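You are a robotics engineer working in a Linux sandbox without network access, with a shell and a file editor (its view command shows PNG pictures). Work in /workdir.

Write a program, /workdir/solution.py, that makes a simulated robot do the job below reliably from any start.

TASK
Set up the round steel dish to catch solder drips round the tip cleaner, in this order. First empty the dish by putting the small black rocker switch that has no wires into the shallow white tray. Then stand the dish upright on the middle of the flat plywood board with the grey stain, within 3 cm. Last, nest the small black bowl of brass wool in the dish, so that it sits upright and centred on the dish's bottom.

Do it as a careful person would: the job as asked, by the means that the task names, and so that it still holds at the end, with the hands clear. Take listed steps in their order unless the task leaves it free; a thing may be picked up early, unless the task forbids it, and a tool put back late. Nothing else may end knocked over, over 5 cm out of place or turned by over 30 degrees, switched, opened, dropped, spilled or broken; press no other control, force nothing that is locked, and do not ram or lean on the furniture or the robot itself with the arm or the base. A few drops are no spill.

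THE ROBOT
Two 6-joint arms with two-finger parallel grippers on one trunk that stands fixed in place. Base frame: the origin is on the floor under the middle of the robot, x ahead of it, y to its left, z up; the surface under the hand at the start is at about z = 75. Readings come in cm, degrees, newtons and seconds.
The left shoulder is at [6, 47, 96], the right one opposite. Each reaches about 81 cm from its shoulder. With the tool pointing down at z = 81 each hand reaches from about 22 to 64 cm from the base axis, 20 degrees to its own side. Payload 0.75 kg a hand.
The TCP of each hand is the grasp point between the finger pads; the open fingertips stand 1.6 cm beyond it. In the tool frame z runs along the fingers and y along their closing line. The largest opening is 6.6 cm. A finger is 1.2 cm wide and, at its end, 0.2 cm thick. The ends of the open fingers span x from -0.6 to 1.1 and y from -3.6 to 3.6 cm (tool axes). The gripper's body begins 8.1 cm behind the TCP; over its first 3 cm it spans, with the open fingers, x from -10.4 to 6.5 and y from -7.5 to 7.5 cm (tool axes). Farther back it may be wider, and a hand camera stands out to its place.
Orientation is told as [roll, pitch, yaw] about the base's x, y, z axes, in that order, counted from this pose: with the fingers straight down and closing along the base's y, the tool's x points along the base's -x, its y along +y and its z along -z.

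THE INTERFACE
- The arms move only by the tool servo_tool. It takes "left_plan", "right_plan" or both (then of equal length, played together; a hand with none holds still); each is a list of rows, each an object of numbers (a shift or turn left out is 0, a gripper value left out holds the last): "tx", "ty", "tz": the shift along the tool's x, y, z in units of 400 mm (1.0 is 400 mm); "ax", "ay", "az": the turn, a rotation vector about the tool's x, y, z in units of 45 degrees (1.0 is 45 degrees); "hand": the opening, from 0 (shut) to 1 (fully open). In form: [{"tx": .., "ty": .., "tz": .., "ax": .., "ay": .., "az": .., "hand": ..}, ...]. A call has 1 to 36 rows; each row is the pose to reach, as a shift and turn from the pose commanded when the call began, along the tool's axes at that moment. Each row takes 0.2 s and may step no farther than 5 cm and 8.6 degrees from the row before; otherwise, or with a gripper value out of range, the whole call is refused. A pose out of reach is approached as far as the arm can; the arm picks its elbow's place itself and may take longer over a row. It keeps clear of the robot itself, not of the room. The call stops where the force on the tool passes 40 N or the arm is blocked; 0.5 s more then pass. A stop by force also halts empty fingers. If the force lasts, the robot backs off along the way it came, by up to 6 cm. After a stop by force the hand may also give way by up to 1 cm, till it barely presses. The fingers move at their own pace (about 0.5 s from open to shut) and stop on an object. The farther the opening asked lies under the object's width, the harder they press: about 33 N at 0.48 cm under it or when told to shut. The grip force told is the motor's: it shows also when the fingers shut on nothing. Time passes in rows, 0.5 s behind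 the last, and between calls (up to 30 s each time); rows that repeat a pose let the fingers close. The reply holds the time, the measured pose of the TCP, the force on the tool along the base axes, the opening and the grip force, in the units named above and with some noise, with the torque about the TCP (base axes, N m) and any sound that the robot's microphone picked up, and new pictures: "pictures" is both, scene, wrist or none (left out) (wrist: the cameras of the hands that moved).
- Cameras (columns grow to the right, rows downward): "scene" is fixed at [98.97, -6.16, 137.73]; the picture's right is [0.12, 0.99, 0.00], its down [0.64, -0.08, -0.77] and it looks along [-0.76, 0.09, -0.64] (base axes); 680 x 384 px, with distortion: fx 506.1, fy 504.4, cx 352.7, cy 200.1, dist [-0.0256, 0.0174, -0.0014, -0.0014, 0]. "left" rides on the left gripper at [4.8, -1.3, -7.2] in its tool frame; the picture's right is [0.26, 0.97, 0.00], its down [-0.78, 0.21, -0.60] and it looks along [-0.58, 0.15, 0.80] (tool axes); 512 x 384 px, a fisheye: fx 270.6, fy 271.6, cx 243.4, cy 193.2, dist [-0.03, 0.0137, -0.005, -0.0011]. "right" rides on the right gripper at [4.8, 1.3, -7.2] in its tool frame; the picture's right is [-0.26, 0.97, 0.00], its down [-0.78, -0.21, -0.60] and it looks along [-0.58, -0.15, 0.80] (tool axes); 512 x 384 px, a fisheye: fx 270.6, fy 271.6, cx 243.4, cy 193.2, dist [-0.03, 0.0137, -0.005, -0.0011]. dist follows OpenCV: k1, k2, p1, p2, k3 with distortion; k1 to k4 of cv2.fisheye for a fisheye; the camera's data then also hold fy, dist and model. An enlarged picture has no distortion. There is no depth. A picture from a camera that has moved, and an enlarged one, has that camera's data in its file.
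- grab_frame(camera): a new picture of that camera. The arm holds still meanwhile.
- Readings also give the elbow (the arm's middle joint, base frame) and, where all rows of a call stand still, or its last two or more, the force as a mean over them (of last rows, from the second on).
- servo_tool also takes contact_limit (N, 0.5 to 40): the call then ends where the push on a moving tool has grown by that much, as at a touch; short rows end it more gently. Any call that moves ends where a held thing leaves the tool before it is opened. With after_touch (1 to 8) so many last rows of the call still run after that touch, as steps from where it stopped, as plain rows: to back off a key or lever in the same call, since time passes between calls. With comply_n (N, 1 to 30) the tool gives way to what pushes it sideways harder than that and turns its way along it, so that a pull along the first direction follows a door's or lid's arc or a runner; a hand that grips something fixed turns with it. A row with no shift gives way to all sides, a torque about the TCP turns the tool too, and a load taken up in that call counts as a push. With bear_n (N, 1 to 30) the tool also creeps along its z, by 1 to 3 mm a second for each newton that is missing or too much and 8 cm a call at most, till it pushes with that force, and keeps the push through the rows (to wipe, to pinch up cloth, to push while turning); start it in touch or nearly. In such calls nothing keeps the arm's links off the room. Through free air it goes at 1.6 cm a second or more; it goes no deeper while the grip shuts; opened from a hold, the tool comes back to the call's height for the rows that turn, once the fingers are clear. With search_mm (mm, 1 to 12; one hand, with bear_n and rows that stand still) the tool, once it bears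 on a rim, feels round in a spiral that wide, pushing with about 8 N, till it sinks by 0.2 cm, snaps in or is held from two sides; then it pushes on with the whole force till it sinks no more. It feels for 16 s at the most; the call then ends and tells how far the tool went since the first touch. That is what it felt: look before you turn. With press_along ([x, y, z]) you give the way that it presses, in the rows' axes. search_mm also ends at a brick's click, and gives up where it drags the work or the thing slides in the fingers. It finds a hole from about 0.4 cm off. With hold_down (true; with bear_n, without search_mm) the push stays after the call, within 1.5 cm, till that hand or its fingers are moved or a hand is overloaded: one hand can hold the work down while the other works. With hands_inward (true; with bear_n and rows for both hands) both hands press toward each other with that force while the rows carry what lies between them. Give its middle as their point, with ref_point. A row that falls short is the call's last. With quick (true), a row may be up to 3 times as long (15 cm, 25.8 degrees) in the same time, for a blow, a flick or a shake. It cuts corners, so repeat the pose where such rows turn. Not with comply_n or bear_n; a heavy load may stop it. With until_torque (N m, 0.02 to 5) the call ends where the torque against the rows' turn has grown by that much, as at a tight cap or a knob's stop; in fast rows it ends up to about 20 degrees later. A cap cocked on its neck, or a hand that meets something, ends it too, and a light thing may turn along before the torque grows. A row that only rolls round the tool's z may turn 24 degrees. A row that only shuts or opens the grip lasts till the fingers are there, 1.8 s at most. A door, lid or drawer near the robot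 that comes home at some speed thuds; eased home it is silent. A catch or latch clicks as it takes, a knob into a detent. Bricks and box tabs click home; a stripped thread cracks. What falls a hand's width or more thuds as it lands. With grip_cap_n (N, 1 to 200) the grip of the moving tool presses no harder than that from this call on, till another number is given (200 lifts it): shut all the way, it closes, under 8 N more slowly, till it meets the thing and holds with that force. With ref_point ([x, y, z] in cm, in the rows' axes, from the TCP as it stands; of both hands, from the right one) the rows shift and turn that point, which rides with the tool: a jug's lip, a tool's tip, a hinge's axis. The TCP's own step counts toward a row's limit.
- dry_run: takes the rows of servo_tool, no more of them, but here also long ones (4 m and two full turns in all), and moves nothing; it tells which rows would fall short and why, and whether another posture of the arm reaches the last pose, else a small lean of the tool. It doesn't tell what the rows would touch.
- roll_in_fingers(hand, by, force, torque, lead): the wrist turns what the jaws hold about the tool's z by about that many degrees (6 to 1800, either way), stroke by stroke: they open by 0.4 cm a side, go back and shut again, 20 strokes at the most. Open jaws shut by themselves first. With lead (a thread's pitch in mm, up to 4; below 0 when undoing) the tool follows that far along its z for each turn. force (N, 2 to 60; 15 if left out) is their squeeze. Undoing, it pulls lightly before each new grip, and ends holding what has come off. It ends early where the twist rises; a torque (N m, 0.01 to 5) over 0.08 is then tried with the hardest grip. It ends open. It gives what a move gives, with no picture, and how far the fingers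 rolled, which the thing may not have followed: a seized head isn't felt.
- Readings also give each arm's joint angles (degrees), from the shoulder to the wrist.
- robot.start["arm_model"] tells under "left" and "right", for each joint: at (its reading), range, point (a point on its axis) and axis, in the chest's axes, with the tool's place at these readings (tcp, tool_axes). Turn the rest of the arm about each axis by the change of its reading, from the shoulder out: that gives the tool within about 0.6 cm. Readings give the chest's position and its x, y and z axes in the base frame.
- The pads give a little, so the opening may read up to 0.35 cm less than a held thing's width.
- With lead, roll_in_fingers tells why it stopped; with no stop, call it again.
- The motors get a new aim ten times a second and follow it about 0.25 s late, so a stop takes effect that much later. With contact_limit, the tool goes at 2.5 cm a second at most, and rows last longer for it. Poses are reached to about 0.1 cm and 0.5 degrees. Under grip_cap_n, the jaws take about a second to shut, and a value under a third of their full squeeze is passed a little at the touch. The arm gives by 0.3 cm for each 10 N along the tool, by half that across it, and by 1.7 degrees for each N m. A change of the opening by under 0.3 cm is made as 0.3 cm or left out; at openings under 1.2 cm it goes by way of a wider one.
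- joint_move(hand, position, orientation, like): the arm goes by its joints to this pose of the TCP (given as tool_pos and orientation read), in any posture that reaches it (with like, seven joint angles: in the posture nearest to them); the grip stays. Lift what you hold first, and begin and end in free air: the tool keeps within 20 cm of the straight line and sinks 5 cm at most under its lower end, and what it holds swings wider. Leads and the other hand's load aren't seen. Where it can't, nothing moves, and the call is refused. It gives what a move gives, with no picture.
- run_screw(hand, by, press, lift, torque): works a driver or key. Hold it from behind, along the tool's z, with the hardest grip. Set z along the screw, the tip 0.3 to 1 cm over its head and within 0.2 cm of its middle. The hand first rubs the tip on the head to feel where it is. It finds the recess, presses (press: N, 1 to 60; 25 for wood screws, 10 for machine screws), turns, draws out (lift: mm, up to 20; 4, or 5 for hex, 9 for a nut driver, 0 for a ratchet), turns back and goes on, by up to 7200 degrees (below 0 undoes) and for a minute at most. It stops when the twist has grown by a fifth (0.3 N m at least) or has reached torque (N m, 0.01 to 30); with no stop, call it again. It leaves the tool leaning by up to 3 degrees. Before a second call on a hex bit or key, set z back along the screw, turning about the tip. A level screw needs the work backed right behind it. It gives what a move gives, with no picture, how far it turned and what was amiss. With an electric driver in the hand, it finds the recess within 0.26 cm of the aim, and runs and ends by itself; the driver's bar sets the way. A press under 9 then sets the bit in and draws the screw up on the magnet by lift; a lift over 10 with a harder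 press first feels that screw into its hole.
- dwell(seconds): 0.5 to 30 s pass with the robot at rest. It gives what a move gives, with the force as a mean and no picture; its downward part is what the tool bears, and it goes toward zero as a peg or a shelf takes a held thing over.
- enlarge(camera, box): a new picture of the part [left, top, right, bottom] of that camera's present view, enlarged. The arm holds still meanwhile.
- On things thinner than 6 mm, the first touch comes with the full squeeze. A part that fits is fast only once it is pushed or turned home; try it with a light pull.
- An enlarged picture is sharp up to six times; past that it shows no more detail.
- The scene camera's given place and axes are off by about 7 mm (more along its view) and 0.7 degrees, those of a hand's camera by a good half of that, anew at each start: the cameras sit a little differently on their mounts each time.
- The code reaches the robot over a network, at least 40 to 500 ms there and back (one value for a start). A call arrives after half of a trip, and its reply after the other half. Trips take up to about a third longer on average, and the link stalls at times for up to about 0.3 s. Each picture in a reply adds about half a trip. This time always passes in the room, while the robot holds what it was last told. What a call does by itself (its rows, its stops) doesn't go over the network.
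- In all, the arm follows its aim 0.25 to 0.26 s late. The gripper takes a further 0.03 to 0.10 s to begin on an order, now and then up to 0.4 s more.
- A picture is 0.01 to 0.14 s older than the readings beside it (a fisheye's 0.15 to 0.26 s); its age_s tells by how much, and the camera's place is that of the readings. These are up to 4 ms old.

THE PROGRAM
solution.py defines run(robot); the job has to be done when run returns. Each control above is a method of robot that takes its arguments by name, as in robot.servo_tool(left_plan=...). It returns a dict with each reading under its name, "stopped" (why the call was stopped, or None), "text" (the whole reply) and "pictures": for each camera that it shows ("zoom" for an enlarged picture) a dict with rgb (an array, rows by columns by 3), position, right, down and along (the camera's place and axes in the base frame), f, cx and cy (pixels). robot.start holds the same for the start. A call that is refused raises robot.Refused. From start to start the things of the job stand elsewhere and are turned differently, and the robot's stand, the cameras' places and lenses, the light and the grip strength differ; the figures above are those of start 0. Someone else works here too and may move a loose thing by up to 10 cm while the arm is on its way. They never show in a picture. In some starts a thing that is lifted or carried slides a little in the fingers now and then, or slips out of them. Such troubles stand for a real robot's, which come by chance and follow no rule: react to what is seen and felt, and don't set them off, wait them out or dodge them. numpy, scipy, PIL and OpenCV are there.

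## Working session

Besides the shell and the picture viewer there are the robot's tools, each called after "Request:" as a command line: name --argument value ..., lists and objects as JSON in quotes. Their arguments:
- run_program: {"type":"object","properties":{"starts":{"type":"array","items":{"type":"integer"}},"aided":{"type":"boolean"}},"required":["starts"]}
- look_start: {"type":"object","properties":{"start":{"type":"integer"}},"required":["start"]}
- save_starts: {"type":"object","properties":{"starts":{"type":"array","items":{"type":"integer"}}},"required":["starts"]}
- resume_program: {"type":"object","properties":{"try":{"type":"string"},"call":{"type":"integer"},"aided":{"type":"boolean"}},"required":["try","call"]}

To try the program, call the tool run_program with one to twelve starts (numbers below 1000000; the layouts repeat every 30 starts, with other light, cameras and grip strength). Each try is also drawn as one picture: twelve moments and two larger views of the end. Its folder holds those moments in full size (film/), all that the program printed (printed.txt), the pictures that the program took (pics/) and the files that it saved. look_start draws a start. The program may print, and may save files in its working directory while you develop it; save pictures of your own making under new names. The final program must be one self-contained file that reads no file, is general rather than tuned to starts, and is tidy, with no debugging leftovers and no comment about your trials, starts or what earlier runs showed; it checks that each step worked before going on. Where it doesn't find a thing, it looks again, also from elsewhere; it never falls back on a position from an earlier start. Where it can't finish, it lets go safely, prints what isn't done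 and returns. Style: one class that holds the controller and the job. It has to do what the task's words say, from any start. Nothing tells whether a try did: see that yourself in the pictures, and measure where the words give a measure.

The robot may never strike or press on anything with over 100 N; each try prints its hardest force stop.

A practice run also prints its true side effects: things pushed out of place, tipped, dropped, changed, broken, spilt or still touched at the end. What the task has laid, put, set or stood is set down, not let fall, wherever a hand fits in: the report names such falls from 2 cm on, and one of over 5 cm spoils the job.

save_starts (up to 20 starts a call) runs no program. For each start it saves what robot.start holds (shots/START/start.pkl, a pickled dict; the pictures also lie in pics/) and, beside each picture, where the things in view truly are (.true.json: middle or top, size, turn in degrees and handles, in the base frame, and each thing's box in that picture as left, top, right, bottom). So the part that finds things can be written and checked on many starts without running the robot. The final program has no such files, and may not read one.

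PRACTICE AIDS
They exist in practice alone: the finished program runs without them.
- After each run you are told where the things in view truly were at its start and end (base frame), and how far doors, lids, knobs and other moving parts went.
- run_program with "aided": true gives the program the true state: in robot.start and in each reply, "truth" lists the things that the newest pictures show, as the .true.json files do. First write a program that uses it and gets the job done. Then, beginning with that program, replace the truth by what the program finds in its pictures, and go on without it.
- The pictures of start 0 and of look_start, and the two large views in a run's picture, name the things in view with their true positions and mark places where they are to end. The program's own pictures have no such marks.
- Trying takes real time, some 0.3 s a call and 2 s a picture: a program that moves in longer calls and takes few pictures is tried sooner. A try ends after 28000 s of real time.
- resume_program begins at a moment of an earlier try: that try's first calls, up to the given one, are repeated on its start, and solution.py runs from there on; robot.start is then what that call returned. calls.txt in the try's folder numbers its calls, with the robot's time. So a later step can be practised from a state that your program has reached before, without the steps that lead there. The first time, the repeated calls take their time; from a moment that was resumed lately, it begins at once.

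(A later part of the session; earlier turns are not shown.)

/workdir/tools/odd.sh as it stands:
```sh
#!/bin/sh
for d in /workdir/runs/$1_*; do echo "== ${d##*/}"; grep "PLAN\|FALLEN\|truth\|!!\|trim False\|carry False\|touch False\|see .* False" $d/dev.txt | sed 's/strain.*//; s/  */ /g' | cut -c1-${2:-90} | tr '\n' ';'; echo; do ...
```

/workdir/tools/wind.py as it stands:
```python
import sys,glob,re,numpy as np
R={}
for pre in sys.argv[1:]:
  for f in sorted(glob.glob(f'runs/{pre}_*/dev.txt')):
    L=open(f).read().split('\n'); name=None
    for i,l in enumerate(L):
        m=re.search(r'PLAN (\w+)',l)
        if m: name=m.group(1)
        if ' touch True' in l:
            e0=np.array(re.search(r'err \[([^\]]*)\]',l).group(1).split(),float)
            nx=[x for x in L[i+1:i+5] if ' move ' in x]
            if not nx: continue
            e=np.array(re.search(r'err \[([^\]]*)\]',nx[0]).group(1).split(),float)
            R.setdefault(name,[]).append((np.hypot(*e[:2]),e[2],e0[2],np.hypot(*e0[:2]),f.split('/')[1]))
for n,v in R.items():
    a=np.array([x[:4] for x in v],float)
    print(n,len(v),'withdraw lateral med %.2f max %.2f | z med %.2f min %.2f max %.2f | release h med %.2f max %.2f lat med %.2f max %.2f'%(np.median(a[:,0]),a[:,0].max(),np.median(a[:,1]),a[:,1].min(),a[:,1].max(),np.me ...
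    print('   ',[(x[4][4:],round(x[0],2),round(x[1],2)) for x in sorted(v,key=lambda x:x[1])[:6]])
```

Request:
run_program --starts '[25,28,73,69,103,105,75,67,79,55,58,85]' --aided true

```text
start 25: the program ran to its end; ended at 296 s after 172 calls; force stops 0; side effects: none; picture: runs/041_start25/film.png
truly, at the start (base frame, cm): spare rocker switch middle [53.0, 0.0, 76.5], turned -90.0 degrees; sleeve tray top [36.6, 14.4, 75.4], turned 31.0 degrees; steel dish middle [53.0, 0.0, 77.0], turned -90.0 degrees; plywood offcut middle [34.2, -10.7, 75.9], turned -107.0 degrees; brass wool tip cleaner middle [54.7, -14.4, 76.4], turned -2.0 degrees; sleeve tray middle [36.6, 14.4, 75.8], turned 31.0 degrees; spare switch rocker middle [53.0, 0.0, 77.6], turned to -8.0 degrees (shut -8.0, open 8.0); wooden stick middle [31.0, 31.0, 75.2], turned -76.0 degrees; tape measure middle [66.0, 3.0, 78.3], turned -80.0 degrees; pliers handle middle [36.8, 44.0, 75.5], turned to 41.0 degrees (shut 0.0, open 44.0); soldering iron rest middle [55.0, 37.9, 77.7], turned -86.0 degrees; wax tin middle [66.0, -8.0, 76.0], turned -90.0 degrees; light bar middle [65.5, 29.5, 75.5], turned -90.0 degrees
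truly, at the end (base frame, cm): spare rocker switch middle [37.1, 14.8, 76.5], turned -174.0 degrees; sleeve tray top [36.7, 14.4, 75.4], turned 31.0 degrees; steel dish middle [34.5, -10.6, 78.8], turned -93.0 degrees; plywood offcut middle [34.2, -10.7, 75.9], turned -107.0 degrees; brass wool tip cleaner middle [34.6, -10.5, 78.6], turned 89.0 degrees; wooden stick middle [31.0, 31.0, 75.2], turned -76.0 degrees; spare switch rocker middle [37.1, 14.8, 77.6], turned to -8.0 degrees (shut -8.0, open 8.0); pliers handle middle [36.8, 44.0, 75.5], turned to 41.0 degrees (shut 0.0, open 44.0); sleeve tray middle [36.7, 14.4, 75.8], turned 31.0 degrees; flat-nose pliers middle [37.4, 50.1, 75.6], turned -90.0 degrees; wired rocker switch middle [24.8, 57.8, 75.9], turned -36.0 degrees; soldering iron rest middle [55.0, 37.9, 77.7], turned -86.0 degrees; hinged desk lid middle [45.0, -58.0, 72.9], turned to -0.0 degrees (shut 0.0, open 80.0)
truly, parts that move: spare switch rocker turns from -8 (shut) to 8 (open) degrees: -8 at the start, -8 to -8 on the way, -8 at the end; pliers handle turns from 0 (shut) to 44 (open) degrees: 41 at the start, 41 to 41 on the way, 41 at the end; wired switch rocker turns from -8 (shut) to 8 (open) degrees: -8 at the start, -8 to -8 on the way, -8 at the end; hinged desk lid turns from 0 (shut) to 80 (open) degrees: -0 at the start, -0 to -0 on the way, -0 at the end; lid stay tube turns from -5 (shut) to 60 (open) degrees: -0.1 at the start, -0.1 to -0.1 on the way, -0.1 at the end
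   !! [124] stopped stopped in row 26 (right hand): the held thing left the tool; the commanded pose is now the measured one
switch to tray: done
dish to board: done
bowl to dish: done
TRUE dish-board 0.32 bowl-dish 0.14 switch-tray 0.57 tilts [0, 0, 0] calls 172 pics 57

start 28: the program ran to its end; ended at 227 s after 146 calls; force stops 0; side effects: none; picture: runs/041_start28/film.png
truly, at the start (base frame, cm): spare rocker switch middle [58.0, 5.0, 76.5], turned -90.0 degrees; sleeve tray top [42.8, 15.7, 75.4], turned -25.0 degrees; steel dish middle [58.0, 5.0, 77.0], turned -90.0 degrees; plywood offcut middle [38.1, -7.1, 75.9], turned 64.0 degrees; brass wool tip cleaner middle [57.3, -15.4, 76.4], turned -37.0 degrees; sleeve tray middle [42.8, 15.7, 75.8], turned -25.0 degrees; wooden stick middle [36.0, 36.0, 75.2], turned -76.0 degrees; spare switch rocker middle [58.0, 5.0, 77.6], turned to -8.0 degrees (shut -8.0, open 8.0)
truly, at the end (base frame, cm): spare rocker switch middle [42.4, 14.7, 76.5], turned -6.0 degrees; sleeve tray top [42.8, 15.7, 75.4], turned -25.0 degrees; steel dish middle [38.0, -7.4, 78.8], turned -85.0 degrees; plywood offcut middle [38.1, -7.1, 75.9], turned 64.0 degrees; brass wool tip cleaner middle [38.1, -7.3, 78.6], turned -30.0 degrees; wooden stick middle [36.0, 36.0, 75.2], turned -76.0 degrees; spare switch rocker middle [42.4, 14.7, 77.6], turned to -8.0 degrees (shut -8.0, open 8.0); sleeve tray middle [42.8, 15.7, 75.8], turned -25.0 degrees; pliers handle middle [41.8, 49.0, 75.5], turned to 41.0 degrees (shut 0.0, open 44.0); flat-nose pliers middle [42.4, 55.1, 75.6], turned -90.0 degrees; wired switch rocker middle [29.2, 62.1, 76.5], turned to -8.0 degrees (shut -8.0, open 8.0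); wired rocker switch middle [29.8, 62.8, 75.9], turned -36.0 degrees; hinged desk lid middle [50.0, -53.0, 72.9], turned to -0.0 degrees (shut 0.0, open 80.0); soldering iron rest middle [60.0, 42.9, 77.7], turned -86.0 degrees
truly, parts that move: spare switch rocker turns from -8 (shut) to 8 (open) degrees: -8 at the start, -8 to -8 on the way, -8 at the end; pliers handle turns from 0 (shut) to 44 (open) degrees: 41 at the start, 41 to 41 on the way, 41 at the end; wired switch rocker turns from -8 (shut) to 8 (open) degrees: -8 at the start, -8 to -8 on the way, -8 at the end; hinged desk lid turns from 0 (shut) to 80 (open) degrees: -0 at the start, -0 to -0 on the way, -0 at the end
switch to tray: done
dish to board: done
bowl to dish: done
TRUE dish-board 0.32 bowl-dish 0.14 switch-tray 1.08 tilts [0, 0, 0] calls 146 pics 47

start 73: the program ran to its end; ended at 230 s after 138 calls; force stops 0; side effects: none; picture: runs/041_start73/film.png
truly, at the start (base frame, cm): spare rocker switch middle [58.0, 5.0, 76.5], turned -90.0 degrees; sleeve tray top [40.6, 18.3, 75.4], turned 3.0 degrees; steel dish middle [58.0, 5.0, 77.0], turned -90.0 degrees; plywood offcut middle [38.8, -6.9, 75.9], turned -176.0 degrees; brass wool tip cleaner middle [60.1, -9.8, 76.4], turned -156.0 degrees; sleeve tray middle [40.6, 18.3, 75.8], turned 3.0 degrees; spare switch rocker middle [58.0, 5.0, 77.6], turned to -8.0 degrees (shut -8.0, open 8.0); wooden stick middle [36.0, 36.0, 75.2], turned -76.0 degrees; tape measure middle [71.0, 8.0, 78.3], turned -80.0 degrees; pliers handle middle [41.8, 49.0, 75.5], turned to 41.0 degrees (shut 0.0, open 44.0); soldering iron rest middle [60.0, 42.9, 77.7], turned -86.0 degrees; sponge middle [71.0,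 -14.0, 76.6]; wax tin middle [71.0, -3.0, 76.0], turned -90.0 degrees; light bar middle [70.5, 34.5, 75.5], turned -90.0 degrees
truly, at the end (base frame, cm): spare rocker switch middle [40.4, 18.0, 76.5], turned -7.0 degrees; sleeve tray top [40.6, 18.3, 75.4], turned 3.0 degrees; steel dish middle [38.7, -7.1, 78.8], turned -123.0 degrees; plywood offcut middle [38.8, -6.9, 75.9], turned -176.0 degrees; brass wool tip cleaner middle [38.9, -6.8, 78.6], turned -140.0 degrees; wooden stick middle [36.0, 36.0, 75.2], turned -76.0 degrees; spare switch rocker middle [40.4, 18.0, 77.6], turned to -8.0 degrees (shut -8.0, open 8.0); sleeve tray middle [40.6, 18.3, 75.8], turned 3.0 degrees; pliers handle middle [41.8, 49.0, 75.5], turned to 41.0 degrees (shut 0.0, open 44.0); flat-nose pliers middle [42.4, 55.1, 75.6], turned -90.0 degrees; wired rocker switch middle [29.8, 62.8, 75.9], turned -36.0 degrees; hinged desk lid middle [50.0, -53.0, 72.9], turned to -0.0 degrees (shut 0.0, open 80.0); switch wire middle [33.5, 65.6, 75.5]
truly, parts that move: spare switch rocker turns from -8 (shut) to 8 (open) degrees: -8 at the start, -8 to -8 on the way, -8 at the end; pliers handle turns from 0 (shut) to 44 (open) degrees: 41 at the start, 41 to 41 on the way, 41 at the end; wired switch rocker turns from -8 (shut) to 8 (open) degrees: -8 at the start, -8 to -8 on the way, -8 at the end; hinged desk lid turns from 0 (shut) to 80 (open) degrees: -0 at the start, -0 to -0 on the way, -0 at the end
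switch to tray: done
dish to board: done
bowl to dish: done
TRUE dish-board 0.22 bowl-dish 0.36 switch-tray 0.36 tilts [0, 0, 0] calls 138 pics 47

start 69: the program ran to its end; ended at 261 s after 156 calls; force stops 0; side effects: none; picture: runs/041_start69/film.png
truly, at the start (base frame, cm): spare rocker switch middle [58.0, 5.0, 76.5], turned -90.0 degrees; sleeve tray top [43.3, 18.7, 75.4], turned -62.0 degrees; steel dish middle [58.0, 5.0, 77.0], turned -90.0 degrees; plywood offcut middle [38.7, -9.0, 75.9], turned 114.0 degrees; brass wool tip cleaner middle [57.8, -17.5, 76.4], turned 2.0 degrees; sleeve tray middle [43.3, 18.7, 75.8], turned -62.0 degrees; wooden stick middle [36.0, 36.0, 75.2], turned -76.0 degrees; spare switch rocker middle [58.0, 5.0, 77.6], turned to -8.0 degrees (shut -8.0, open 8.0); pliers handle middle [41.8, 49.0, 75.5], turned to 41.0 degrees (shut 0.0, open 44.0); soldering iron rest middle [60.0, 43.0, 77.7], turned -86.0 degrees; tape measure middle [71.0, 8.0, 78.3], turned -80.0 degrees; light bar middle [70.5, 34.5, 75.5], turned -90.0 degrees; flat-nose pliers middle [42.4, 55.1, 75.6], turned -90.0 degrees
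truly, at the end (base frame, cm): spare rocker switch middle [43.1, 18.0, 76.5], turned -6.0 degrees; sleeve tray top [43.4, 18.7, 75.4], turned -62.0 degrees; steel dish middle [38.3, -9.2, 78.8], turned -101.0 degrees; plywood offcut middle [38.7, -9.0, 75.9], turned 114.0 degrees; brass wool tip cleaner middle [38.4, -8.9, 78.6], turned 25.0 degrees; wooden stick middle [36.0, 36.0, 75.2], turned -76.0 degrees; spare switch rocker middle [43.1, 18.0, 77.6], turned to -8.0 degrees (shut -8.0, open 8.0); sleeve tray middle [43.4, 18.7, 75.8], turned -62.0 degrees; pliers handle middle [41.8, 49.0, 75.5], turned to 41.0 degrees (shut 0.0, open 44.0); hinged desk lid middle [50.0, -53.0, 72.9], turned to -0.0 degrees (shut 0.0, open 80.0)
truly, parts that move: spare switch rocker turns from -8 (shut) to 8 (open) degrees: -8 at the start, -8 to -8 on the way, -8 at the end; pliers handle turns from 0 (shut) to 44 (open) degrees: 41 at the start, 41 to 41 on the way, 41 at the end; wired switch rocker turns from -8 (shut) to 8 (open) degrees: -8 at the start, -8 to -8 on the way, -8 at the end; hinged desk lid turns from 0 (shut) to 80 (open) degrees: -0 at the start, -0 to -0 on the way, -0 at the end; lid stay tube turns from -5 (shut) to 60 (open) degrees: -0.1 at the start, -0.1 to -0.1 on the way, -0.1 at the end
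switch to tray: done
dish to board: done
bowl to dish: done
TRUE dish-board 0.45 bowl-dish 0.32 switch-tray 0.76 tilts [0, 0, 0] calls 156 pics 53

start 103: the program ran to its end; ended at 367 s after 192 calls; force stops 0; side effects: none; picture: runs/041_start103/film.png
truly, at the start (base frame, cm): spare rocker switch middle [58.0, 5.0, 76.5], turned -90.0 degrees; sleeve tray top [40.6, 18.3, 75.4], turned 3.0 degrees; steel dish middle [58.0, 5.0, 77.0], turned -90.0 degrees; plywood offcut middle [38.8, -6.9, 75.9], turned -176.0 degrees; brass wool tip cleaner middle [60.1, -9.8, 76.4], turned -156.0 degrees; sleeve tray middle [40.6, 18.3, 75.8], turned 3.0 degrees; spare switch rocker middle [58.0, 5.0, 77.6], turned to -8.0 degrees (shut -8.0, open 8.0); wooden stick middle [36.0, 36.0, 75.2], turned -76.0 degrees
truly, at the end (base frame, cm): spare rocker switch middle [40.6, 17.7, 76.5], turned -7.0 degrees; sleeve tray top [40.6, 18.3, 75.4], turned 3.0 degrees; steel dish middle [38.7, -7.2, 78.8], turned -123.0 degrees; plywood offcut middle [38.8, -6.9, 75.9], turned -176.0 degrees; brass wool tip cleaner middle [38.6, -7.2, 78.6], turned -163.0 degrees; wooden stick middle [36.0, 36.0, 75.2], turned -76.0 degrees; spare switch rocker middle [40.6, 17.8, 77.6], turned to -8.0 degrees (shut -8.0, open 8.0); sleeve tray middle [40.6, 18.3, 75.8], turned 3.0 degrees; pliers handle middle [41.8, 49.0, 75.5], turned to 41.0 degrees (shut 0.0, open 44.0); flat-nose pliers middle [42.4, 55.1, 75.6], turned -90.0 degrees; wired switch rocker middle [29.2, 62.1, 76.5], turned to -8.0 degrees (shut -8.0, open 8.0); wired rocker switch middle [29.8, 62.8, 75.9], turned -36.0 degrees; hinged desk lid middle [50.0, -53.0, 72.9], turned to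 -0.0 degrees (shut 0.0, open 80.0); switch wire middle [33.5, 65.6, 75.5]; soldering iron rest middle [60.0, 43.0, 77.7], turned -86.0 degrees
truly, parts that move: spare switch rocker turns from -8 (shut) to 8 (open) degrees: -8 at the start, -8 to -8 on the way, -8 at the end; pliers handle turns from 0 (shut) to 44 (open) degrees: 41 at the start, 41 to 41 on the way, 41 at the end; wired switch rocker turns from -8 (shut) to 8 (open) degrees: -8 at the start, -8 to -8 on the way, -8 at the end; hinged desk lid turns from 0 (shut) to 80 (open) degrees: -0 at the start, -0 to -0 on the way, -0 at the end
switch to tray: done
dish to board: done
bowl to dish: done
TRUE dish-board 0.32 bowl-dish 0.10 switch-tray 0.60 tilts [0, 0, 0] calls 192 pics 66

start 105: the program ran to its end; ended at 217 s after 129 calls; force stops 0; side effects: none; picture: runs/041_start105/film.png
truly, at the start (base frame, cm): spare rocker switch middle [58.0, 10.0, 76.5], turned -90.0 degrees; sleeve tray top [43.3, 20.4, 75.4], turned 98.0 degrees; steel dish middle [58.0, 10.0, 77.0], turned -90.0 degrees; plywood offcut middle [38.3, -3.8, 75.9], turned -6.0 degrees; brass wool tip cleaner middle [58.9, -11.4, 76.4], turned 167.0 degrees; spare switch rocker middle [58.0, 10.0, 77.6], turned to -8.0 degrees (shut -8.0, open 8.0); sleeve tray middle [43.3, 20.4, 75.8], turned 98.0 degrees; sponge middle [71.0, -9.0, 76.6]
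truly, at the end (base frame, cm): spare rocker switch middle [43.1, 20.4, 76.5], turned -90.0 degrees; sleeve tray top [43.3, 20.4, 75.4], turned 98.0 degrees; steel dish middle [38.3, -4.0, 78.8], turned -76.0 degrees; plywood offcut middle [38.3, -3.8, 75.9], turned -6.0 degrees; brass wool tip cleaner middle [38.5, -3.7, 78.6], turned 176.0 degrees; wooden stick middle [36.0, 41.0, 75.2], turned -76.0 degrees; spare switch rocker middle [43.1, 20.4, 77.6], turned to -8.0 degrees (shut -8.0, open 8.0); sleeve tray middle [43.3, 20.4, 75.8], turned 98.0 degrees; pliers handle middle [41.8, 54.0, 75.5], turned to 41.0 degrees (shut 0.0, open 44.0); hinged desk lid middle [50.0, -48.0, 72.9], turned to -0.0 degrees (shut 0.0, open 80.0); flat-nose pliers middle [42.4, 60.1, 75.6], turned -90.0 degrees; wired switch rocker middle [29.2, 67.1, 76.5], turned to -8.0 degrees (shut -8.0, open 8.0)
truly, parts that move: spare switch rocker turns from -8 (shut) to 8 (open) degrees: -8 at the start, -8 to -8 on the way, -8 at the end; pliers handle turns from 0 (shut) to 44 (open) degrees: 41 at the start, 41 to 41 on the way, 41 at the end; wired switch rocker turns from -8 (shut) to 8 (open) degrees: -8 at the start, -8 to -8 on the way, -8 at the end; hinged desk lid turns from 0 (shut) to 80 (open) degrees: -0 at the start, -0 to -0 on the way, -0 at the end; lid stay tube turns from -5 (shut) to 60 (open) degrees: -0.1 at the start, -0.1 to -0.1 on the way, -0.1 at the end
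switch to tray: done
dish to board: done
bowl to dish: done
TRUE dish-board 0.20 bowl-dish 0.36 switch-tray 0.20 tilts [0, 0, 0] calls 129 pics 47

start 75: the program ran to its end; ended at 262 s after 134 calls; force stops 0; side effects: none; picture: runs/041_start75/film.png
truly, at the start (base frame, cm): spare rocker switch middle [58.0, 10.0, 76.5], turned -90.0 degrees; sleeve tray top [43.3, 20.4, 75.4], turned 98.0 degrees; steel dish middle [58.0, 10.0, 77.0], turned -90.0 degrees; plywood offcut middle [38.3, -3.8, 75.9], turned -6.0 degrees; brass wool tip cleaner middle [58.9, -11.4, 76.4], turned 167.0 degrees; sleeve tray middle [43.3, 20.4, 75.8], turned 98.0 degrees; wooden stick middle [36.0, 41.0, 75.2], turned -76.0 degrees; spare switch rocker middle [58.0, 10.0, 77.6], turned to -8.0 degrees (shut -8.0, open 8.0); tape measure middle [71.0, 13.0, 78.3], turned -80.0 degrees; pliers handle middle [41.8, 54.0, 75.5], turned to 41.0 degrees (shut 0.0, open 44.0); soldering iron rest middle [60.0, 48.0, 77.7], turned -86.0 degrees; light bar middle [70.5, 39.5, 75.5], turned -90.0 degrees; wax tin middle [71.0, 2.0, 76.0], turned -90.0 degrees; flat-nose pliers middle [42.4, 60.1, 75.6], turned -90.0 degrees
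truly, at the end (base frame, cm): spare rocker switch middle [42.7, 20.4, 76.5], turned -90.0 degrees; sleeve tray top [43.3, 20.4, 75.4], turned 98.0 degrees; steel dish middle [38.4, -4.2, 78.8], turned -73.0 degrees; plywood offcut middle [38.3, -3.8, 75.9], turned -6.0 degrees; brass wool tip cleaner middle [38.5, -3.9, 78.6], turned 178.0 degrees; wooden stick middle [36.0, 41.0, 75.2], turned -76.0 degrees; spare switch rocker middle [42.7, 20.4, 77.6], turned to -8.0 degrees (shut -8.0, open 8.0); sleeve tray middle [43.3, 20.4, 75.8], turned 98.0 degrees; pliers handle middle [41.8, 54.0, 75.5], turned to 41.0 degrees (shut 0.0, open 44.0); hinged desk lid middle [50.0, -48.0, 72.9], turned to -0.0 degrees (shut 0.0, open 80.0)
truly, parts that move: spare switch rocker turns from -8 (shut) to 8 (open) degrees: -8 at the start, -8 to -8 on the way, -8 at the end; pliers handle turns from 0 (shut) to 44 (open) degrees: 41 at the start, 41 to 41 on the way, 41 at the end; wired switch rocker turns from -8 (shut) to 8 (open) degrees: -8 at the start, -8 to -8 on the way, -8 at the end; hinged desk lid turns from 0 (shut) to 80 (open) degrees: -0 at the start, -0 to -0 on the way, -0 at the end; lid stay tube turns from -5 (shut) to 60 (open) degrees: -0.1 at the start, -0.1 to -0.1 on the way, -0.1 at the end
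switch to tray: done
dish to board: done
bowl to dish: done
TRUE dish-board 0.41 bowl-dish 0.32 switch-tray 0.60 tilts [0, 0, 0] calls 134 pics 47

start 67: the program ran to its end; ended at 223 s after 141 calls; force stops 0; side effects: none; picture: runs/041_start67/film.png
truly, at the start (base frame, cm): spare rocker switch middle [53.0, 5.0, 76.5], turned -90.0 degrees; sleeve tray top [37.0, 17.9, 75.4], turned 117.0 degrees; steel dish middle [53.0, 5.0, 77.0], turned -90.0 degrees; plywood offcut middle [32.6, -11.3, 75.9], turned 0.0 degrees; brass wool tip cleaner middle [54.0, -12.4, 76.4], turned -28.0 degrees; sleeve tray middle [37.0, 17.9, 75.8], turned 117.0 degrees; spare switch rocker middle [53.0, 5.0, 77.6], turned to -8.0 degrees (shut -8.0, open 8.0); wooden stick middle [31.0, 36.0, 75.2], turned -76.0 degrees; tape measure middle [66.0, 8.0, 78.3], turned -80.0 degrees
truly, at the end (base frame, cm): spare rocker switch middle [36.4, 17.9, 76.5], turned -81.0 degrees; sleeve tray top [37.0, 17.9, 75.4], turned 117.0 degrees; steel dish middle [32.5, -11.6, 78.8], turned -117.0 degrees; plywood offcut middle [32.6, -11.3, 75.9], turned 0.0 degrees; brass wool tip cleaner middle [32.6, -11.7, 78.6], turned -18.0 degrees; wooden stick middle [31.0, 36.0, 75.2], turned -76.0 degrees; spare switch rocker middle [36.4, 17.9, 77.6], turned to -8.0 degrees (shut -8.0, open 8.0); sleeve tray middle [37.0, 17.9, 75.8], turned 117.0 degrees; pliers handle middle [36.8, 49.0, 75.5], turned to 41.0 degrees (shut 0.0, open 44.0); flat-nose pliers middle [37.4, 55.1, 75.6], turned -90.0 degrees; soldering iron rest middle [55.0, 43.0, 77.7], turned -86.0 degrees; wired rocker switch middle [24.8, 62.8, 75.9], turned -36.0 degrees; hinged desk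 lid middle [45.0, -53.0, 72.9], turned to -0.0 degrees (shut 0.0, open 80.0)
truly, parts that move: spare switch rocker turns from -8 (shut) to 8 (open) degrees: -8 at the start, -8 to -8 on the way, -8 at the end; pliers handle turns from 0 (shut) to 44 (open) degrees: 41 at the start, 41 to 41 on the way, 41 at the end; wired switch rocker turns from -8 (shut) to 8 (open) degrees: -8 at the start, -8 to -8 on the way, -8 at the end; hinged desk lid turns from 0 (shut) to 80 (open) degrees: -0 at the start, -0 to -0 on the way, -0 at the end
switch to tray: done
dish to board: done
bowl to dish: done
TRUE dish-board 0.32 bowl-dish 0.14 switch-tray 0.60 tilts [0, 0, 0] calls 141 pics 47

start 79: the program ran to its end; ended at 337 s after 199 calls; force stops 0; side effects: none; picture: runs/041_start79/film.png
truly, at the start (base frame, cm): spare rocker switch middle [53.0, -5.0, 76.5], turned -90.0 degrees; sleeve tray top [41.1, 14.1, 75.4], turned -9.0 degrees; steel dish middle [53.0, -5.0, 77.0], turned -90.0 degrees; plywood offcut middle [32.6, -11.5, 75.9], turned -109.0 degrees; brass wool tip cleaner middle [53.9, -20.3, 76.4], turned 154.0 degrees; sleeve tray middle [41.1, 14.1, 75.8], turned -9.0 degrees; wooden stick middle [31.0, 26.0, 75.2], turned -76.0 degrees; spare switch rocker middle [53.0, -5.0, 77.6], turned to -8.0 degrees (shut -8.0, open 8.0); pliers handle middle [36.8, 39.0, 75.5], turned to 41.0 degrees (shut 0.0, open 44.0); soldering iron rest middle [55.0, 33.0, 77.7], turned -86.0 degrees; tape measure middle [66.0, -2.0, 78.3], turned -80.0 degrees; light bar middle [65.5, 24.5, 75.5], turned -90.0 degrees
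truly, at the end (base frame, cm): spare rocker switch middle [40.8, 14.9, 76.5], turned -78.0 degrees; sleeve tray top [41.1, 14.1, 75.4], turned -9.0 degrees; steel dish middle [32.7, -11.3, 78.8], turned -175.0 degrees; plywood offcut middle [32.6, -11.5, 75.9], turned -109.0 degrees; brass wool tip cleaner middle [32.7, -11.3, 78.6], turned 162.0 degrees; wooden stick middle [31.0, 26.0, 75.2], turned -76.0 degrees; pliers handle middle [36.8, 39.0, 75.5], turned to 41.0 degrees (shut 0.0, open 44.0); spare switch rocker middle [40.9, 14.9, 77.6], turned to -8.0 degrees (shut -8.0, open 8.0); flat-nose pliers middle [37.4, 45.1, 75.6], turned -90.0 degrees; sleeve tray middle [41.1, 14.1, 75.8], turned -9.0 degrees; wired rocker switch middle [24.8, 52.8, 75.9], turned -36.0 degrees; soldering iron rest middle [55.0, 33.0, 77.7], turned -86.0 degrees; insulating tape middle [55.0, 49.0, 75.9], turned -90.0 degrees
truly, parts that move: spare switch rocker turns from -8 (shut) to 8 (open) degrees: -8 at the start, -8 to -8 on the way, -8 at the end; pliers handle turns from 0 (shut) to 44 (open) degrees: 41 at the start, 41 to 41 on the way, 41 at the end; wired switch rocker turns from -8 (shut) to 8 (open) degrees: -8 at the start, -8 to -8 on the way, -8 at the end
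solution.py:1246: RuntimeWarning: invalid value encountered in arccos
  r=super().move(hand,goal,pace); s.p('move',hand,goal[:3,3],'lean %.0f'%np.degrees(np.arccos(-goal[2,2])),*s.st(hand,goal)); return r
switch to tray: done
dish to board: done
bowl to dish: done
TRUE dish-board 0.22 bowl-dish 0.00 switch-tray 0.85 tilts [0, 0, 0] calls 199 pics 64

start 55: the program ran to its end; ended at 205 s after 131 calls; force stops 0; side effects: none; picture: runs/041_start55/film.png
truly, at the start (base frame, cm): spare rocker switch middle [53.0, 0.0, 76.5], turned -90.0 degrees; sleeve tray top [36.6, 14.4, 75.4], turned 31.0 degrees; steel dish middle [53.0, 0.0, 77.0], turned -90.0 degrees; plywood offcut middle [34.2, -10.7, 75.9], turned -107.0 degrees; brass wool tip cleaner middle [54.7, -14.4, 76.4], turned -2.0 degrees; sleeve tray middle [36.6, 14.4, 75.8], turned 31.0 degrees; spare switch rocker middle [53.0, 0.0, 77.6], turned to -8.0 degrees (shut -8.0, open 8.0); wooden stick middle [31.0, 31.0, 75.2], turned -76.0 degrees; sponge middle [66.0, -19.0, 76.6]; wax tin middle [66.0, -8.0, 76.0], turned -90.0 degrees; tape measure middle [66.0, 3.0, 78.3], turned -80.0 degrees
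truly, at the end (base frame, cm): spare rocker switch middle [36.2, 13.8, 76.5], turned 6.0 degrees; sleeve tray top [36.7, 14.4, 75.4], turned 31.0 degrees; steel dish middle [33.9, -11.0, 78.8], turned -93.0 degrees; plywood offcut middle [34.2, -10.7, 75.9], turned -107.0 degrees; brass wool tip cleaner middle [34.0, -10.9, 78.6], turned 9.0 degrees; wooden stick middle [31.0, 31.0, 75.2], turned -76.0 degrees; spare switch rocker middle [36.2, 13.9, 77.6], turned to -8.0 degrees (shut -8.0, open 8.0); pliers handle middle [36.8, 44.0, 75.5], turned to 41.0 degrees (shut 0.0, open 44.0); sleeve tray middle [36.7, 14.4, 75.8], turned 31.0 degrees; flat-nose pliers middle [37.4, 50.1, 75.6], turned -90.0 degrees; wired rocker switch middle [24.8, 57.8, 75.9], turned -36.0 degrees; soldering iron rest middle [55.0, 38.0, 77.7], turned -86.0 degrees; hinged desk lid middle [45.0, -58.0, 72.9], turned to -0.0 degrees (shut 0.0, open 80.0); insulating tape middle [55.0, 54.0, 75.9], turned -90.0 degrees
truly, parts that move: spare switch rocker turns from -8 (shut) to 8 (open) degrees: -8 at the start, -8 to -8 on the way, -8 at the end; pliers handle turns from 0 (shut) to 44 (open) degrees: 41 at the start, 41 to 41 on the way, 41 at the end; wired switch rocker turns from -8 (shut) to 8 (open) degrees: -8 at the start, -8 to -8 on the way, -8 at the end; hinged desk lid turns from 0 (shut) to 80 (open) degrees: -0 at the start, -0 to -0 on the way, -0 at the end; lid stay tube turns from -5 (shut) to 60 (open) degrees: -0.1 at the start, -0.1 to -0.1 on the way, -0.1 at the end
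switch to tray: done
dish to board: done
bowl to dish: done
TRUE dish-board 0.42 bowl-dish 0.14 switch-tray 0.78 tilts [0, 0, 0] calls 131 pics 47

start 58: the program ran to its end; ended at 227 s after 140 calls; force stops 0; side effects: none; picture: runs/041_start58/film.png
truly, at the start (base frame, cm): spare rocker switch middle [58.0, 5.0, 76.5], turned -90.0 degrees; sleeve tray top [42.8, 15.7, 75.4], turned -25.0 degrees; steel dish middle [58.0, 5.0, 77.0], turned -90.0 degrees; plywood offcut middle [38.1, -7.1, 75.9], turned 64.0 degrees; brass wool tip cleaner middle [57.3, -15.4, 76.4], turned -37.0 degrees; sleeve tray middle [42.8, 15.7, 75.8], turned -25.0 degrees; spare switch rocker middle [58.0, 5.0, 77.6], turned to -8.0 degrees (shut -8.0, open 8.0); wooden stick middle [36.0, 36.0, 75.2], turned -76.0 degrees
truly, at the end (base frame, cm): spare rocker switch middle [41.2, 14.0, 76.4], turned -21.0 degrees; sleeve tray top [42.4, 16.1, 75.4], turned -25.0 degrees; steel dish middle [38.1, -7.5, 78.8], turned -83.0 degrees; plywood offcut middle [38.1, -7.1, 75.9], turned 64.0 degrees; brass wool tip cleaner middle [38.2, -7.2, 78.6], turned -22.0 degrees; wooden stick middle [36.0, 36.0, 75.2], turned -76.0 degrees; sleeve tray middle [42.4, 16.1, 75.8], turned -25.0 degrees; pliers handle middle [41.8, 49.0, 75.5], turned to 41.0 degrees (shut 0.0, open 44.0); hinged desk lid middle [50.0, -53.0, 72.9], turned to -0.0 degrees (shut 0.0, open 80.0)
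truly, parts that move: spare switch rocker turns from -8 (shut) to 8 (open) degrees: -8 at the start, -8 to -8 on the way, -8 at the end; pliers handle turns from 0 (shut) to 44 (open) degrees: 41 at the start, 41 to 41 on the way, 41 at the end; wired switch rocker turns from -8 (shut) to 8 (open) degrees: -8 at the start, -8 to -8 on the way, -8 at the end; hinged desk lid turns from 0 (shut) to 80 (open) degrees: -0 at the start, -0 to -0 on the way, -0 at the end; lid stay tube turns from -5 (shut) to 60 (open) degrees: -0.1 at the start, -0.1 to -0.1 on the way, -0.1 at the end
switch to tray: done
dish to board: done
bowl to dish: done
TRUE dish-board 0.40 bowl-dish 0.32 switch-tray 2.42 tilts [0, 0, 82] calls 140 pics 47

start 85: the program ran to its end; ended at 270 s after 154 calls; force stops 0; side effects: none; picture: runs/041_start85/film.png
truly, at the start (base frame, cm): spare rocker switch middle [53.0, 0.0, 76.5], turned -90.0 degrees; sleeve tray top [36.6, 14.4, 75.4], turned 31.0 degrees; steel dish middle [53.0, 0.0, 77.0], turned -90.0 degrees; plywood offcut middle [34.2, -10.7, 75.9], turned -107.0 degrees; brass wool tip cleaner middle [54.7, -14.4, 76.4], turned -2.0 degrees; sleeve tray middle [36.6, 14.4, 75.8], turned 31.0 degrees; wooden stick middle [31.0, 31.0, 75.2], turned -76.0 degrees; spare switch rocker middle [53.0, 0.0, 77.6], turned to -8.0 degrees (shut -8.0, open 8.0); pliers handle middle [36.8, 44.0, 75.5], turned to 41.0 degrees (shut 0.0, open 44.0); tape measure middle [66.0, 3.0, 78.3], turned -80.0 degrees; soldering iron rest middle [55.0, 38.0, 77.7], turned -86.0 degrees; sponge middle [66.0, -19.0, 76.6]; lid stay tube middle [54.4, -29.4, 67.4], turned to -0.1 degrees (shut -5.0, open 60.0); wax tin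 middle [66.0, -8.0, 76.0], turned -90.0 degrees
truly, at the end (base frame, cm): spare rocker switch middle [37.3, 14.7, 76.5], turned 171.0 degrees; sleeve tray top [36.6, 14.4, 75.4], turned 31.0 degrees; steel dish middle [34.4, -10.6, 78.8], turned -93.0 degrees; plywood offcut middle [34.2, -10.7, 75.9], turned -107.0 degrees; brass wool tip cleaner middle [34.4, -10.4, 78.6], turned 7.0 degrees; wooden stick middle [31.0, 31.0, 75.2], turned -76.0 degrees; spare switch rocker middle [37.3, 14.7, 77.6], turned to -8.0 degrees (shut -8.0, open 8.0); pliers handle middle [36.8, 44.0, 75.5], turned to 41.0 degrees (shut 0.0, open 44.0); sleeve tray middle [36.6, 14.4, 75.8], turned 31.0 degrees; flat-nose pliers middle [37.4, 50.1, 75.6], turned -90.0 degrees; wired switch rocker middle [24.2, 57.1, 76.5], turned to -8.0 degrees (shut -8.0, open 8.0); wired rocker switch middle [24.8, 57.8, 75.9], turned -36.0 degrees; soldering iron rest middle [55.0, 38.0, 77.7], turned -86.0 degrees; lid stay tube middle [54.4, -29.4, 67.4], turned to -0.1 degrees (shut -5.0, open 60.0); hinged desk lid middle [45.0, -58.0, 72.9], turned to -0.0 degrees (shut 0.0, open 80.0)
truly, parts that move: spare switch rocker turns from -8 (shut) to 8 (open) degrees: -8 at the start, -8 to -8 on the way, -8 at the end; pliers handle turns from 0 (shut) to 44 (open) degrees: 41 at the start, 41 to 41 on the way, 41 at the end; lid stay tube turns from -5 (shut) to 60 (open) degrees: -0.1 at the start, -0.1 to -0.1 on the way, -0.1 at the end; wired switch rocker turns from -8 (shut) to 8 (open) degrees: -8 at the start, -8 to -8 on the way, -8 at the end; hinged desk lid turns from 0 (shut) to 80 (open) degrees: -0 at the start, -0 to -0 on the way, -0 at the end
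solution.py:1246: RuntimeWarning: invalid value encountered in arccos
  r=super().move(hand,goal,pace); s.p('move',hand,goal[:3,3],'lean %.0f'%np.degrees(np.arccos(-goal[2,2])),*s.st(hand,goal)); return r
switch to tray: done
dish to board: done
bowl to dish: done
TRUE dish-board 0.22 bowl-dish 0.20 switch-tray 0.76 tilts [0, 0, 0] calls 154 pics 54
```

```bash
cd /workdir; python3 tools/wind.py 041; sh tools/odd.sh 041; for k in 58 28; do echo == $k; awk '/PLAN switch/{f=1} /PLAN dish/{f=0} f' runs/041_start$k/dev.txt| sed 's/  */ /g' | cut -c1-200 | tail -22; done
```

```text
switch 13 withdraw lateral med 0.18 max 0.45 | z med -0.07 min -0.36 max 0.13 | release h med -0.04 max 0.17 lat med 0.21 max 0.39
    [('start79', np.float64(0.41), np.float64(-0.36)), ('start73', np.float64(0.45), np.float64(-0.3)), ('start69', np.float64(0.18), np.float64(-0.17)), ('start79', np.float64(0.05), np.float64(-0.16)), ('start103', np.float64(0.28), np.float64(-0.13)), ('start58', np.float64(0.25), np.float64(-0.13))]
dish 12 withdraw lateral med 0.17 max 0.65 | z med 0.05 min -0.38 max 2.19 | release h med 0.08 max 0.50 lat med 0.24 max 0.37
    [('start79', np.float64(0.65), np.float64(-0.38)), ('start55', np.float64(0.17), np.float64(-0.08)), ('start69', np.float64(0.18), np.float64(-0.08)), ('start103', np.float64(0.15), np.float64(-0.04)), ('start25', np.float64(0.17), np.float64(-0.0)), ('start28', np.float64(0.18), np.float64(0.04))]
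bowl 13 withdraw lateral med 0.32 max 0.62 | z med -0.11 min -0.48 max 0.82 | release h med 0.02 max 0.20 lat med 0.18 max 0.31
    [('start25', np.float64(0.32), np.float64(-0.48)), ('start85', np.float64(0.25), np.float64(-0.44)), ('start79', np.float64(0.51), np.float64(-0.42)), ('start75', np.float64(0.15), np.float64(-0.32)), ('start55', np.float64(0.09), np.float64(-0.31)), ('start105', np.float64(0.35), np.float64(-0.28))]
== 041_start103
 [29|12] PLAN switch left q 0 lean 28 ; ## truth switch [40.3, 17.4, 79.3] -> [40.6, 17.7, 76.5] tilt 0; [64|22] PLAN dish left q 0 lean 19 ; ## truth dish [38.7, -6.8, 80.0] -> [38.7, -7.2, 78.8] tilt 0; [98|33] PLAN bowl right q 0 lean 24 ; ## truth bowl [60.1, -9.8, 76.4] -> [57.3, -1.4, 76.4] tilt 0; [105|35] see right bowl False 0.00/1.00 0.92/0.53; [114|39] FALLEN True [57.94 -1.31 75.57] tilt 0 [-0. 0.] off [0.64 0.09 0.57] true tilt 0; [114|39] PLAN bowl right q 0 lean 36 ; ## truth bowl [41.2, 7.2, 79.4] -> [41.2, 7.3, 76.4] tilt 0; [156|52] FALLEN True [41.82 7.27 75.4 ] tilt 0 [-0. -0.] off [ 0.62 -0.03 0.4 ] true tilt; [156|52] PLAN bowl left q 0 lean 20 ; ## truth bowl [38.8, -7.2, 83.1] -> [38.6, -7.2, 78.6] tilt 0;
== 041_start105
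 [29|12] PLAN switch left q 0 lean 20 ; ## truth switch [42.9, 20.4, 79.0] -> [43.1, 20.4, 76.5] tilt 0; [60|22] PLAN dish left q 0 lean 12 ; ## truth dish [38.2, -3.9, 80.1] -> [38.3, -4.0, 78.8] tilt 0; [92|33] PLAN bowl right q 0 lean 20 ; ## truth bowl [39.2, -4.2, 84.1] -> [38.5, -3.7, 78.6] tilt 0;
== 041_start25
 [29|12] PLAN switch left q 0 lean 28 ; ## truth switch [36.8, 15.1, 79.0] -> [37.1, 14.8, 76.5] tilt 0; [66|22] PLAN dish right q 0 lean 16 ; ## truth dish [34.3, -10.9, 80.1] -> [34.4, -10.7, 78.8] tilt 0; [106|33] PLAN bowl right q 0 lean 8 ; [126|39] carry False [ 33.94 -10.45 80.38] err [ 0.24 0.07 5. 0.09 -0.62 -0.13] q [52. 24; ## truth bowl [54.7, -14.7, 78.1] -> [35.1, -10.9, 78.6] tilt 0; [134|43] FALLEN True [ 34.69 -10.99 77.34] tilt 0 [-0. -0.] off [-0.41 -0.09 0.14] true t; [134|43] PLAN bowl right q 0 lean 8 ; ## truth bowl [34.5, -10.3, 83.4] -> [34.6, -10.5, 78.6] tilt 0;
== 041_start28
 [29|12] PLAN switch left q 0 lean 28 ; ## truth switch [42.4, 14.9, 79.3] -> [42.4, 14.7, 76.5] tilt 0; [63|22] PLAN dish left q 0 lean 16 ; ## truth dish [38.1, -6.9, 79.7] -> [38.0, -7.4, 78.8] tilt 0; [101|33] PLAN bowl right q 0 lean 12 ; ## truth bowl [38.4, -7.5, 83.5] -> [38.1, -7.3, 78.6] tilt 0;
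== 041_start55
 [29|12] PLAN switch left q 0 lean 28 ; ## truth switch [36.1, 14.0, 78.9] -> [36.2, 13.8, 76.5] tilt 0; [59|22] PLAN dish right q 0 lean 16 ; ## truth dish [34.0, -11.2, 80.3] -> [33.9, -11.0, 78.8] tilt 0; [93|33] PLAN bowl right q 0 lean 8 ; ## truth bowl [34.2, -11.2, 83.3] -> [34.0, -10.9, 78.6] tilt 0;
== 041_start58
 [29|12] PLAN switch left q 0 lean 28 ; ## truth switch [42.4, 15.0, 78.9] -> [41.2, 14.0, 76.4] tilt 82; ## truth tray [42.8, 15.7, 75.8] -> [42.4, 16.1, 75.8] tilt 0; [69|22] PLAN dish left q 0 lean 16 ; ## truth dish [38.2, -6.7, 79.6] -> [38.1, -7.5, 78.8] tilt 0; [103|33] PLAN bowl right q 0 lean 12 ; ## truth bowl [38.6, -7.1, 83.9] -> [38.2, -7.2, 78.6] tilt 0;
== 041_start67
 [29|12] PLAN switch left q 0 lean 20 ; ## truth switch [36.3, 17.7, 78.9] -> [36.4, 17.9, 76.5] tilt 0; [62|22] PLAN dish left q 0 lean 14 ; ## truth dish [32.7, -11.0, 80.1] -> [32.4, -11.6, 78.8] tilt 0; [104|33] PLAN bowl right q 0 lean 12 ; ## truth bowl [32.6, -11.6, 83.6] -> [32.6, -11.7, 78.6] tilt 0;
== 041_start69
 [29|12] PLAN switch left q 0 lean 28 ; ## truth switch [43.2, 18.2, 79.3] -> [43.1, 18.0, 76.5] tilt 0; [65|22] PLAN dish left q 0 lean 19 ; ## truth dish [38.6, -8.8, 80.2] -> [38.3, -9.2, 78.8] tilt 0; [103|33] PLAN bowl right q 0 lean 12 ; ## truth bowl [57.8, -17.5, 76.4] -> [59.6, -11.9, 76.4] tilt 0; [109|35] see right bowl False 0.00/1.00 0.87/0.53; [118|39] FALLEN True [ 59.81 -11.46 75.15] tilt 0 [0. 0.] off [0.21 0.44 0.15] true tilt ; [118|39] PLAN bowl right q 0 lean 24 ; ## truth bowl [38.6, -9.2, 83.6] -> [38.4, -8.9, 78.6] tilt 0;
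== 041_start73
 [29|12] PLAN switch left q 0 lean 28 ; ## truth switch [40.2, 17.5, 79.2] -> [40.4, 18.0, 76.5] tilt 0; [67|22] PLAN dish left q 0 lean 19 ; ## truth dish [38.9, -7.1, 80.2] -> [38.7, -7.1, 78.8] tilt 0; [104|33] PLAN bowl right q 0 lean 24 ; ## truth bowl [39.0, -7.0, 83.4] -> [38.9, -6.8, 78.6] tilt 0;
== 041_start75
 [29|12] PLAN switch left q 0 lean 20 ; ## truth switch [42.8, 20.3, 79.0] -> [42.7, 20.4, 76.5] tilt 0; [63|22] PLAN dish left q 0 lean 12 ; ## truth dish [38.1, -3.6, 79.6] -> [38.4, -4.2, 78.8] tilt 0; [97|33] PLAN bowl right q 0 lean 20 ; ## truth bowl [39.0, -3.9, 84.2] -> [38.5, -3.9, 78.6] tilt 0;
== 041_start79
 [29|12] PLAN switch right q 0 lean 20 ; ## truth switch [41.9, 1.5, 78.9] -> [41.7, 1.6, 76.1] tilt 0; [64|23] PLAN switch left q 0 lean 8 ; ## truth switch [40.6, 14.4, 79.1] -> [40.8, 14.9, 76.5] tilt 0; [96|33] PLAN dish right q 0 lean 11 ; ## truth dish [32.9, -11.2, 80.8] -> [32.6, -11.4, 78.8] tilt 0; [136|43] PLAN bowl right q 0 lean 4 ; ## truth bowl [53.9, -20.3, 76.4] -> [48.2, -15.9, 76.4] tilt 0; [154|50] FALLEN True [ 47.96 -15.56 75.22] tilt 0 [-0. -0.] off [-0.24 0.34 0.22] true ti; [154|50] PLAN bowl right q 0 lean 0 ; ## truth bowl [32.9, -11.4, 83.4] -> [32.7, -11.3, 78.6] tilt 0;
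== 041_start85
 [29|12] PLAN switch left q 0 lean 28 ; ## truth switch [36.9, 14.8, 79.2] -> [37.3, 14.7, 76.5] tilt 0; [57|22] PLAN dish right q 0 lean 16 ; ## truth dish [34.3, -10.9, 79.9] -> [34.4, -10.6, 78.8] tilt 0; [96|33] PLAN bowl right q 0 lean 8 ; ## truth bowl [54.7, -14.4, 76.4] -> [48.4, -19.3, 76.4] tilt 0; [105|35] see right bowl False 0.00/1.00 0.42/0.28; [116|40] FALLEN True [ 47.68 -19.33 75.36] tilt 0 [ 0. -0.] off [-0.72 -0.03 0.36] true t; [116|40] PLAN bowl right q 0 lean 0 ; ## truth bowl [34.5, -10.9, 83.3] -> [34.4, -10.4, 78.6] tilt 0;
== 58
 [47|16] grip left 0 12 -> 1.94 12.3
 [48|16] move left [57.8 5.08 82.84] lean 28 err [-0.11 0.27 -0.47 0.42 0.3 0.22] q [38. 56. 49. 1. 45. 3.] F [1.3, -0.7, -9.0] w 1.94
 [48|16] carry True [57.8 5.08 78.07] err [-0.11 0.27 4.3 0.42 0.3 0.22] q [38. 56. 49. 1. 45. 3.] F [1.3, -0.7, -9.0] w 1.94
 [49|17] hold switch slid [0. 0. 0. 0. 0. 0.] tilt 0.4 off [0.16 0.17 0.29] true tilt 3
 [50|18] see scene tray True 1.00/0.62 [42.11 16.05 75. ] tilt 0 off [-0.69 0.35 -0. ] true tilt 0
 [51|18] move left [57.66 5.37 82.85] lean 28 err [ 0.09 -0.04 0.34 -0.34 -0.5 -0.04] q [38. 55. 50. 1. 45. 3.] F [25.7, -19.9, -6.2] w 1.94
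 [53|18] carry True [42.03 15.72 77.82] err [ 0.19 -0.18 2.7 -0.7 -0.52 0.04] q [ 51. 40. 85. -28. 62. 115.] F [11.9, -13.8, -8.6] w 1.94
 [54|19] hold switch slid [0. 0. 0. 0. 0. 0.] tilt 0.9 off [-0.04 0.9 0.35] true tilt 4
 [54|19] see left tray True 0.58/0.77 0.65/0.77 [42.16 15.72 75.01] tilt 0 off [-0.64 0.02 0.01] true tilt 0
 [56|19] trim True 2 err [ 0.08 -0. -0.17 -1.39 -0.23 -0.01] q [ 51. 40. 85. -27. 61. 115.] F [9.9, -12.0, -7.1] w 1.94
 [57|19] move left [42.02 15.35 78.53] lean 28 err [-0.09 0.09 -0.18 0.15 0.3 -0.08] q [ 52. 43. 84. -28. 61. 116.] F [-7.7, 10.6, 5.8] w 1.94
 [63|19] touch True 0.52(6) 0.35(6) 0.26(12) 0.13(9) 0.10(11) -0.10(14) err [ 0.33 -0.2 -0.13 -0.4 -0.44 -0.15] q [ 52. 44. 84. -29. 60. 117.] F [-10.7, 12.7, 5.5] w 1.85
 [64|19] grip left 4.0 200 -> 4.04 0.1
 [65|19] move left [39.28 11.9 86. ] lean 28 err [-0.25 0.03 -0.13 0.18 0.04 0.29] q [ 57. 37. 79. -25. 72. 115.] F [1.5, 0.3, -8.7] w 4.06
 [66|19] grip left 6.6 200 -> 6.6 0.1
 ## truth switch [42.4, 15.0, 78.9] -> [41.2, 14.0, 76.4] tilt 82
 ## truth tray [42.8, 15.7, 75.8] -> [42.4, 16.1, 75.8] tilt 0
 [67|20] see left tray True 0.50/1.00 0.75/1.00 [41.95 16.78 75.01] tilt 0 off [-0.45 0.68 0.01] true tilt 0
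 [67|20] see left switch True 0.04/1.00 0.50/1.00 0.50/1.00 0.43/1.00 0.35/1.00 0.62/1.00 0.47/1.00 0.74/1.00 0.74/1.00 0.46/1.00 [41.33 15.6 76.29] tilt 84 [-0.37 -0.92] off [-0.29 0.54 0.01] true ti
 [67|20] DONE switch [-0.62 -1.18 1.28]
 [68|21] see scene board True 1.00/0.86 [37.68 -6.79 75. ] tilt 0 off [-0.42 0.31 -0. ] true tilt 0
 [69|22] see scene dish True 1.00/1.00 [57.56 5.61 75.22] tilt 0 off [-0.44 0.61 0.27] true tilt 0
== 28
 [41|16] see left switch True 0.55/0.90 0.62/0.92 0.77/0.90 0.40/1.00 0.59/0.94 0.73/0.88 0.78/0.93 0.46/0.94 0.52/0.92 0.76/0.94 [59.42 5.14 76.68] tilt 77 [-0.97 0.05] off [0.3 0.2 0.44] true tilt 0
 [42|16] grip left 0 12 -> 1.95 9.6
 [43|16] move left [57.86 5.23 82.82] lean 28 err [-0.07 0.22 -0.43 0.29 0.27 0.35] q [38. 56. 49. 1. 46. 3.] F [1.9, -0.8, -8.6] w 1.95
 [43|16] carry True [57.86 5.23 78.02] err [-0.07 0.22 4.37 0.29 0.27 0.35] q [38. 56. 49. 1. 46. 3.] F [1.9, -0.8, -8.6] w 1.95
 [44|17] hold switch slid [0. 0. 0. 0. 0. 0.] tilt 0.4 off [0.27 0.22 0.1 ] true tilt 0
 [45|18] see scene tray None 0.22/0.09
 [46|18] move left [57.77 5.47 82.83] lean 27 err [-0.04 -0.15 0.18 -0.5 0.35 -0.03] q [38. 56. 49. 1. 47. 3.] F [-0.7, -0.9, -8.9] w 1.95
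 [48|18] carry True [42.07 15.7 77.94] err [ 0.21 -0.28 2.92 -0.37 -1.06 -0.37] q [ 52. 40. 85. -29. 62. 115.] F [11.4, -13.9, -7.6] w 1.95
 [49|19] hold switch slid [0. 0. 0. 0. 0. 0.] tilt 1.1 off [-0.02 0.88 0.17] true tilt 2
 [49|19] see left tray True 0.60/0.80 0.64/0.79 [42.17 15.77 75.01] tilt 0 off [-0.63 0.07 0.01] true tilt 0
 [52|19] trim True 3 err [ 0.02 0.13 -0.07 -0.26 -0.94 0.02] q [ 52. 40. 85. -28. 62. 116.] F [5.7, -7.1, -7.9] w 1.95
 [53|19] move left [42.1 15.39 78.65] lean 28 err [-0.14 -0.08 -0.34 0.03 0.03 -0.23] q [ 52. 43. 84. -28. 60. 116.] F [-8.7, 13.1, 4.8] w 1.95
 [57|19] touch True 0.36(5) 0.15(6) 0.12(10) 0.11(12) err [ 0.19 -0.19 0.17 -0.55 -0.31 0.14] q [ 52. 43. 84. -28. 60. 117.] F [-10.6, 13.8, 3.0] w 1.93
 [58|19] grip left 4.0 200 -> 4.03 0.1
 [59|19] move left [39.46 12.18 86. ] lean 28 err [ 0.01 -0.11 -0. -0.25 0.06 0.06] q [ 56. 37. 79. -25. 72. 114.] F [1.2, 0.3, -8.1] w 4.03
 [60|19] grip left 6.6 200 -> 6.59 0.0
 ## truth switch [42.4, 14.9, 79.3] -> [42.4, 14.7, 76.5] tilt 0
 [61|20] see left tray True 0.71/1.00 [42.1 15.7 75.02] tilt 0 off [-0.7 0. 0.02] true tilt 0
 [61|20] see left switch True 1.00/1.00 [42.24 15.49 75.41] tilt 0 off [-0.16 0.79 0.06] true tilt 0
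 [61|20] DONE switch [ 0.14 -0.21 0.39]
 [62|21] see scene board True 1.00/1.00 [37.7 -6.8 75. ] tilt 0 off [-0.4 0.3 -0. ] true tilt 0
 [63|22] see scene dish True 1.00/1.00 [57.6 5.47 75.09] tilt 0 off [-0.4 0.47 0.14] true tilt 0
```

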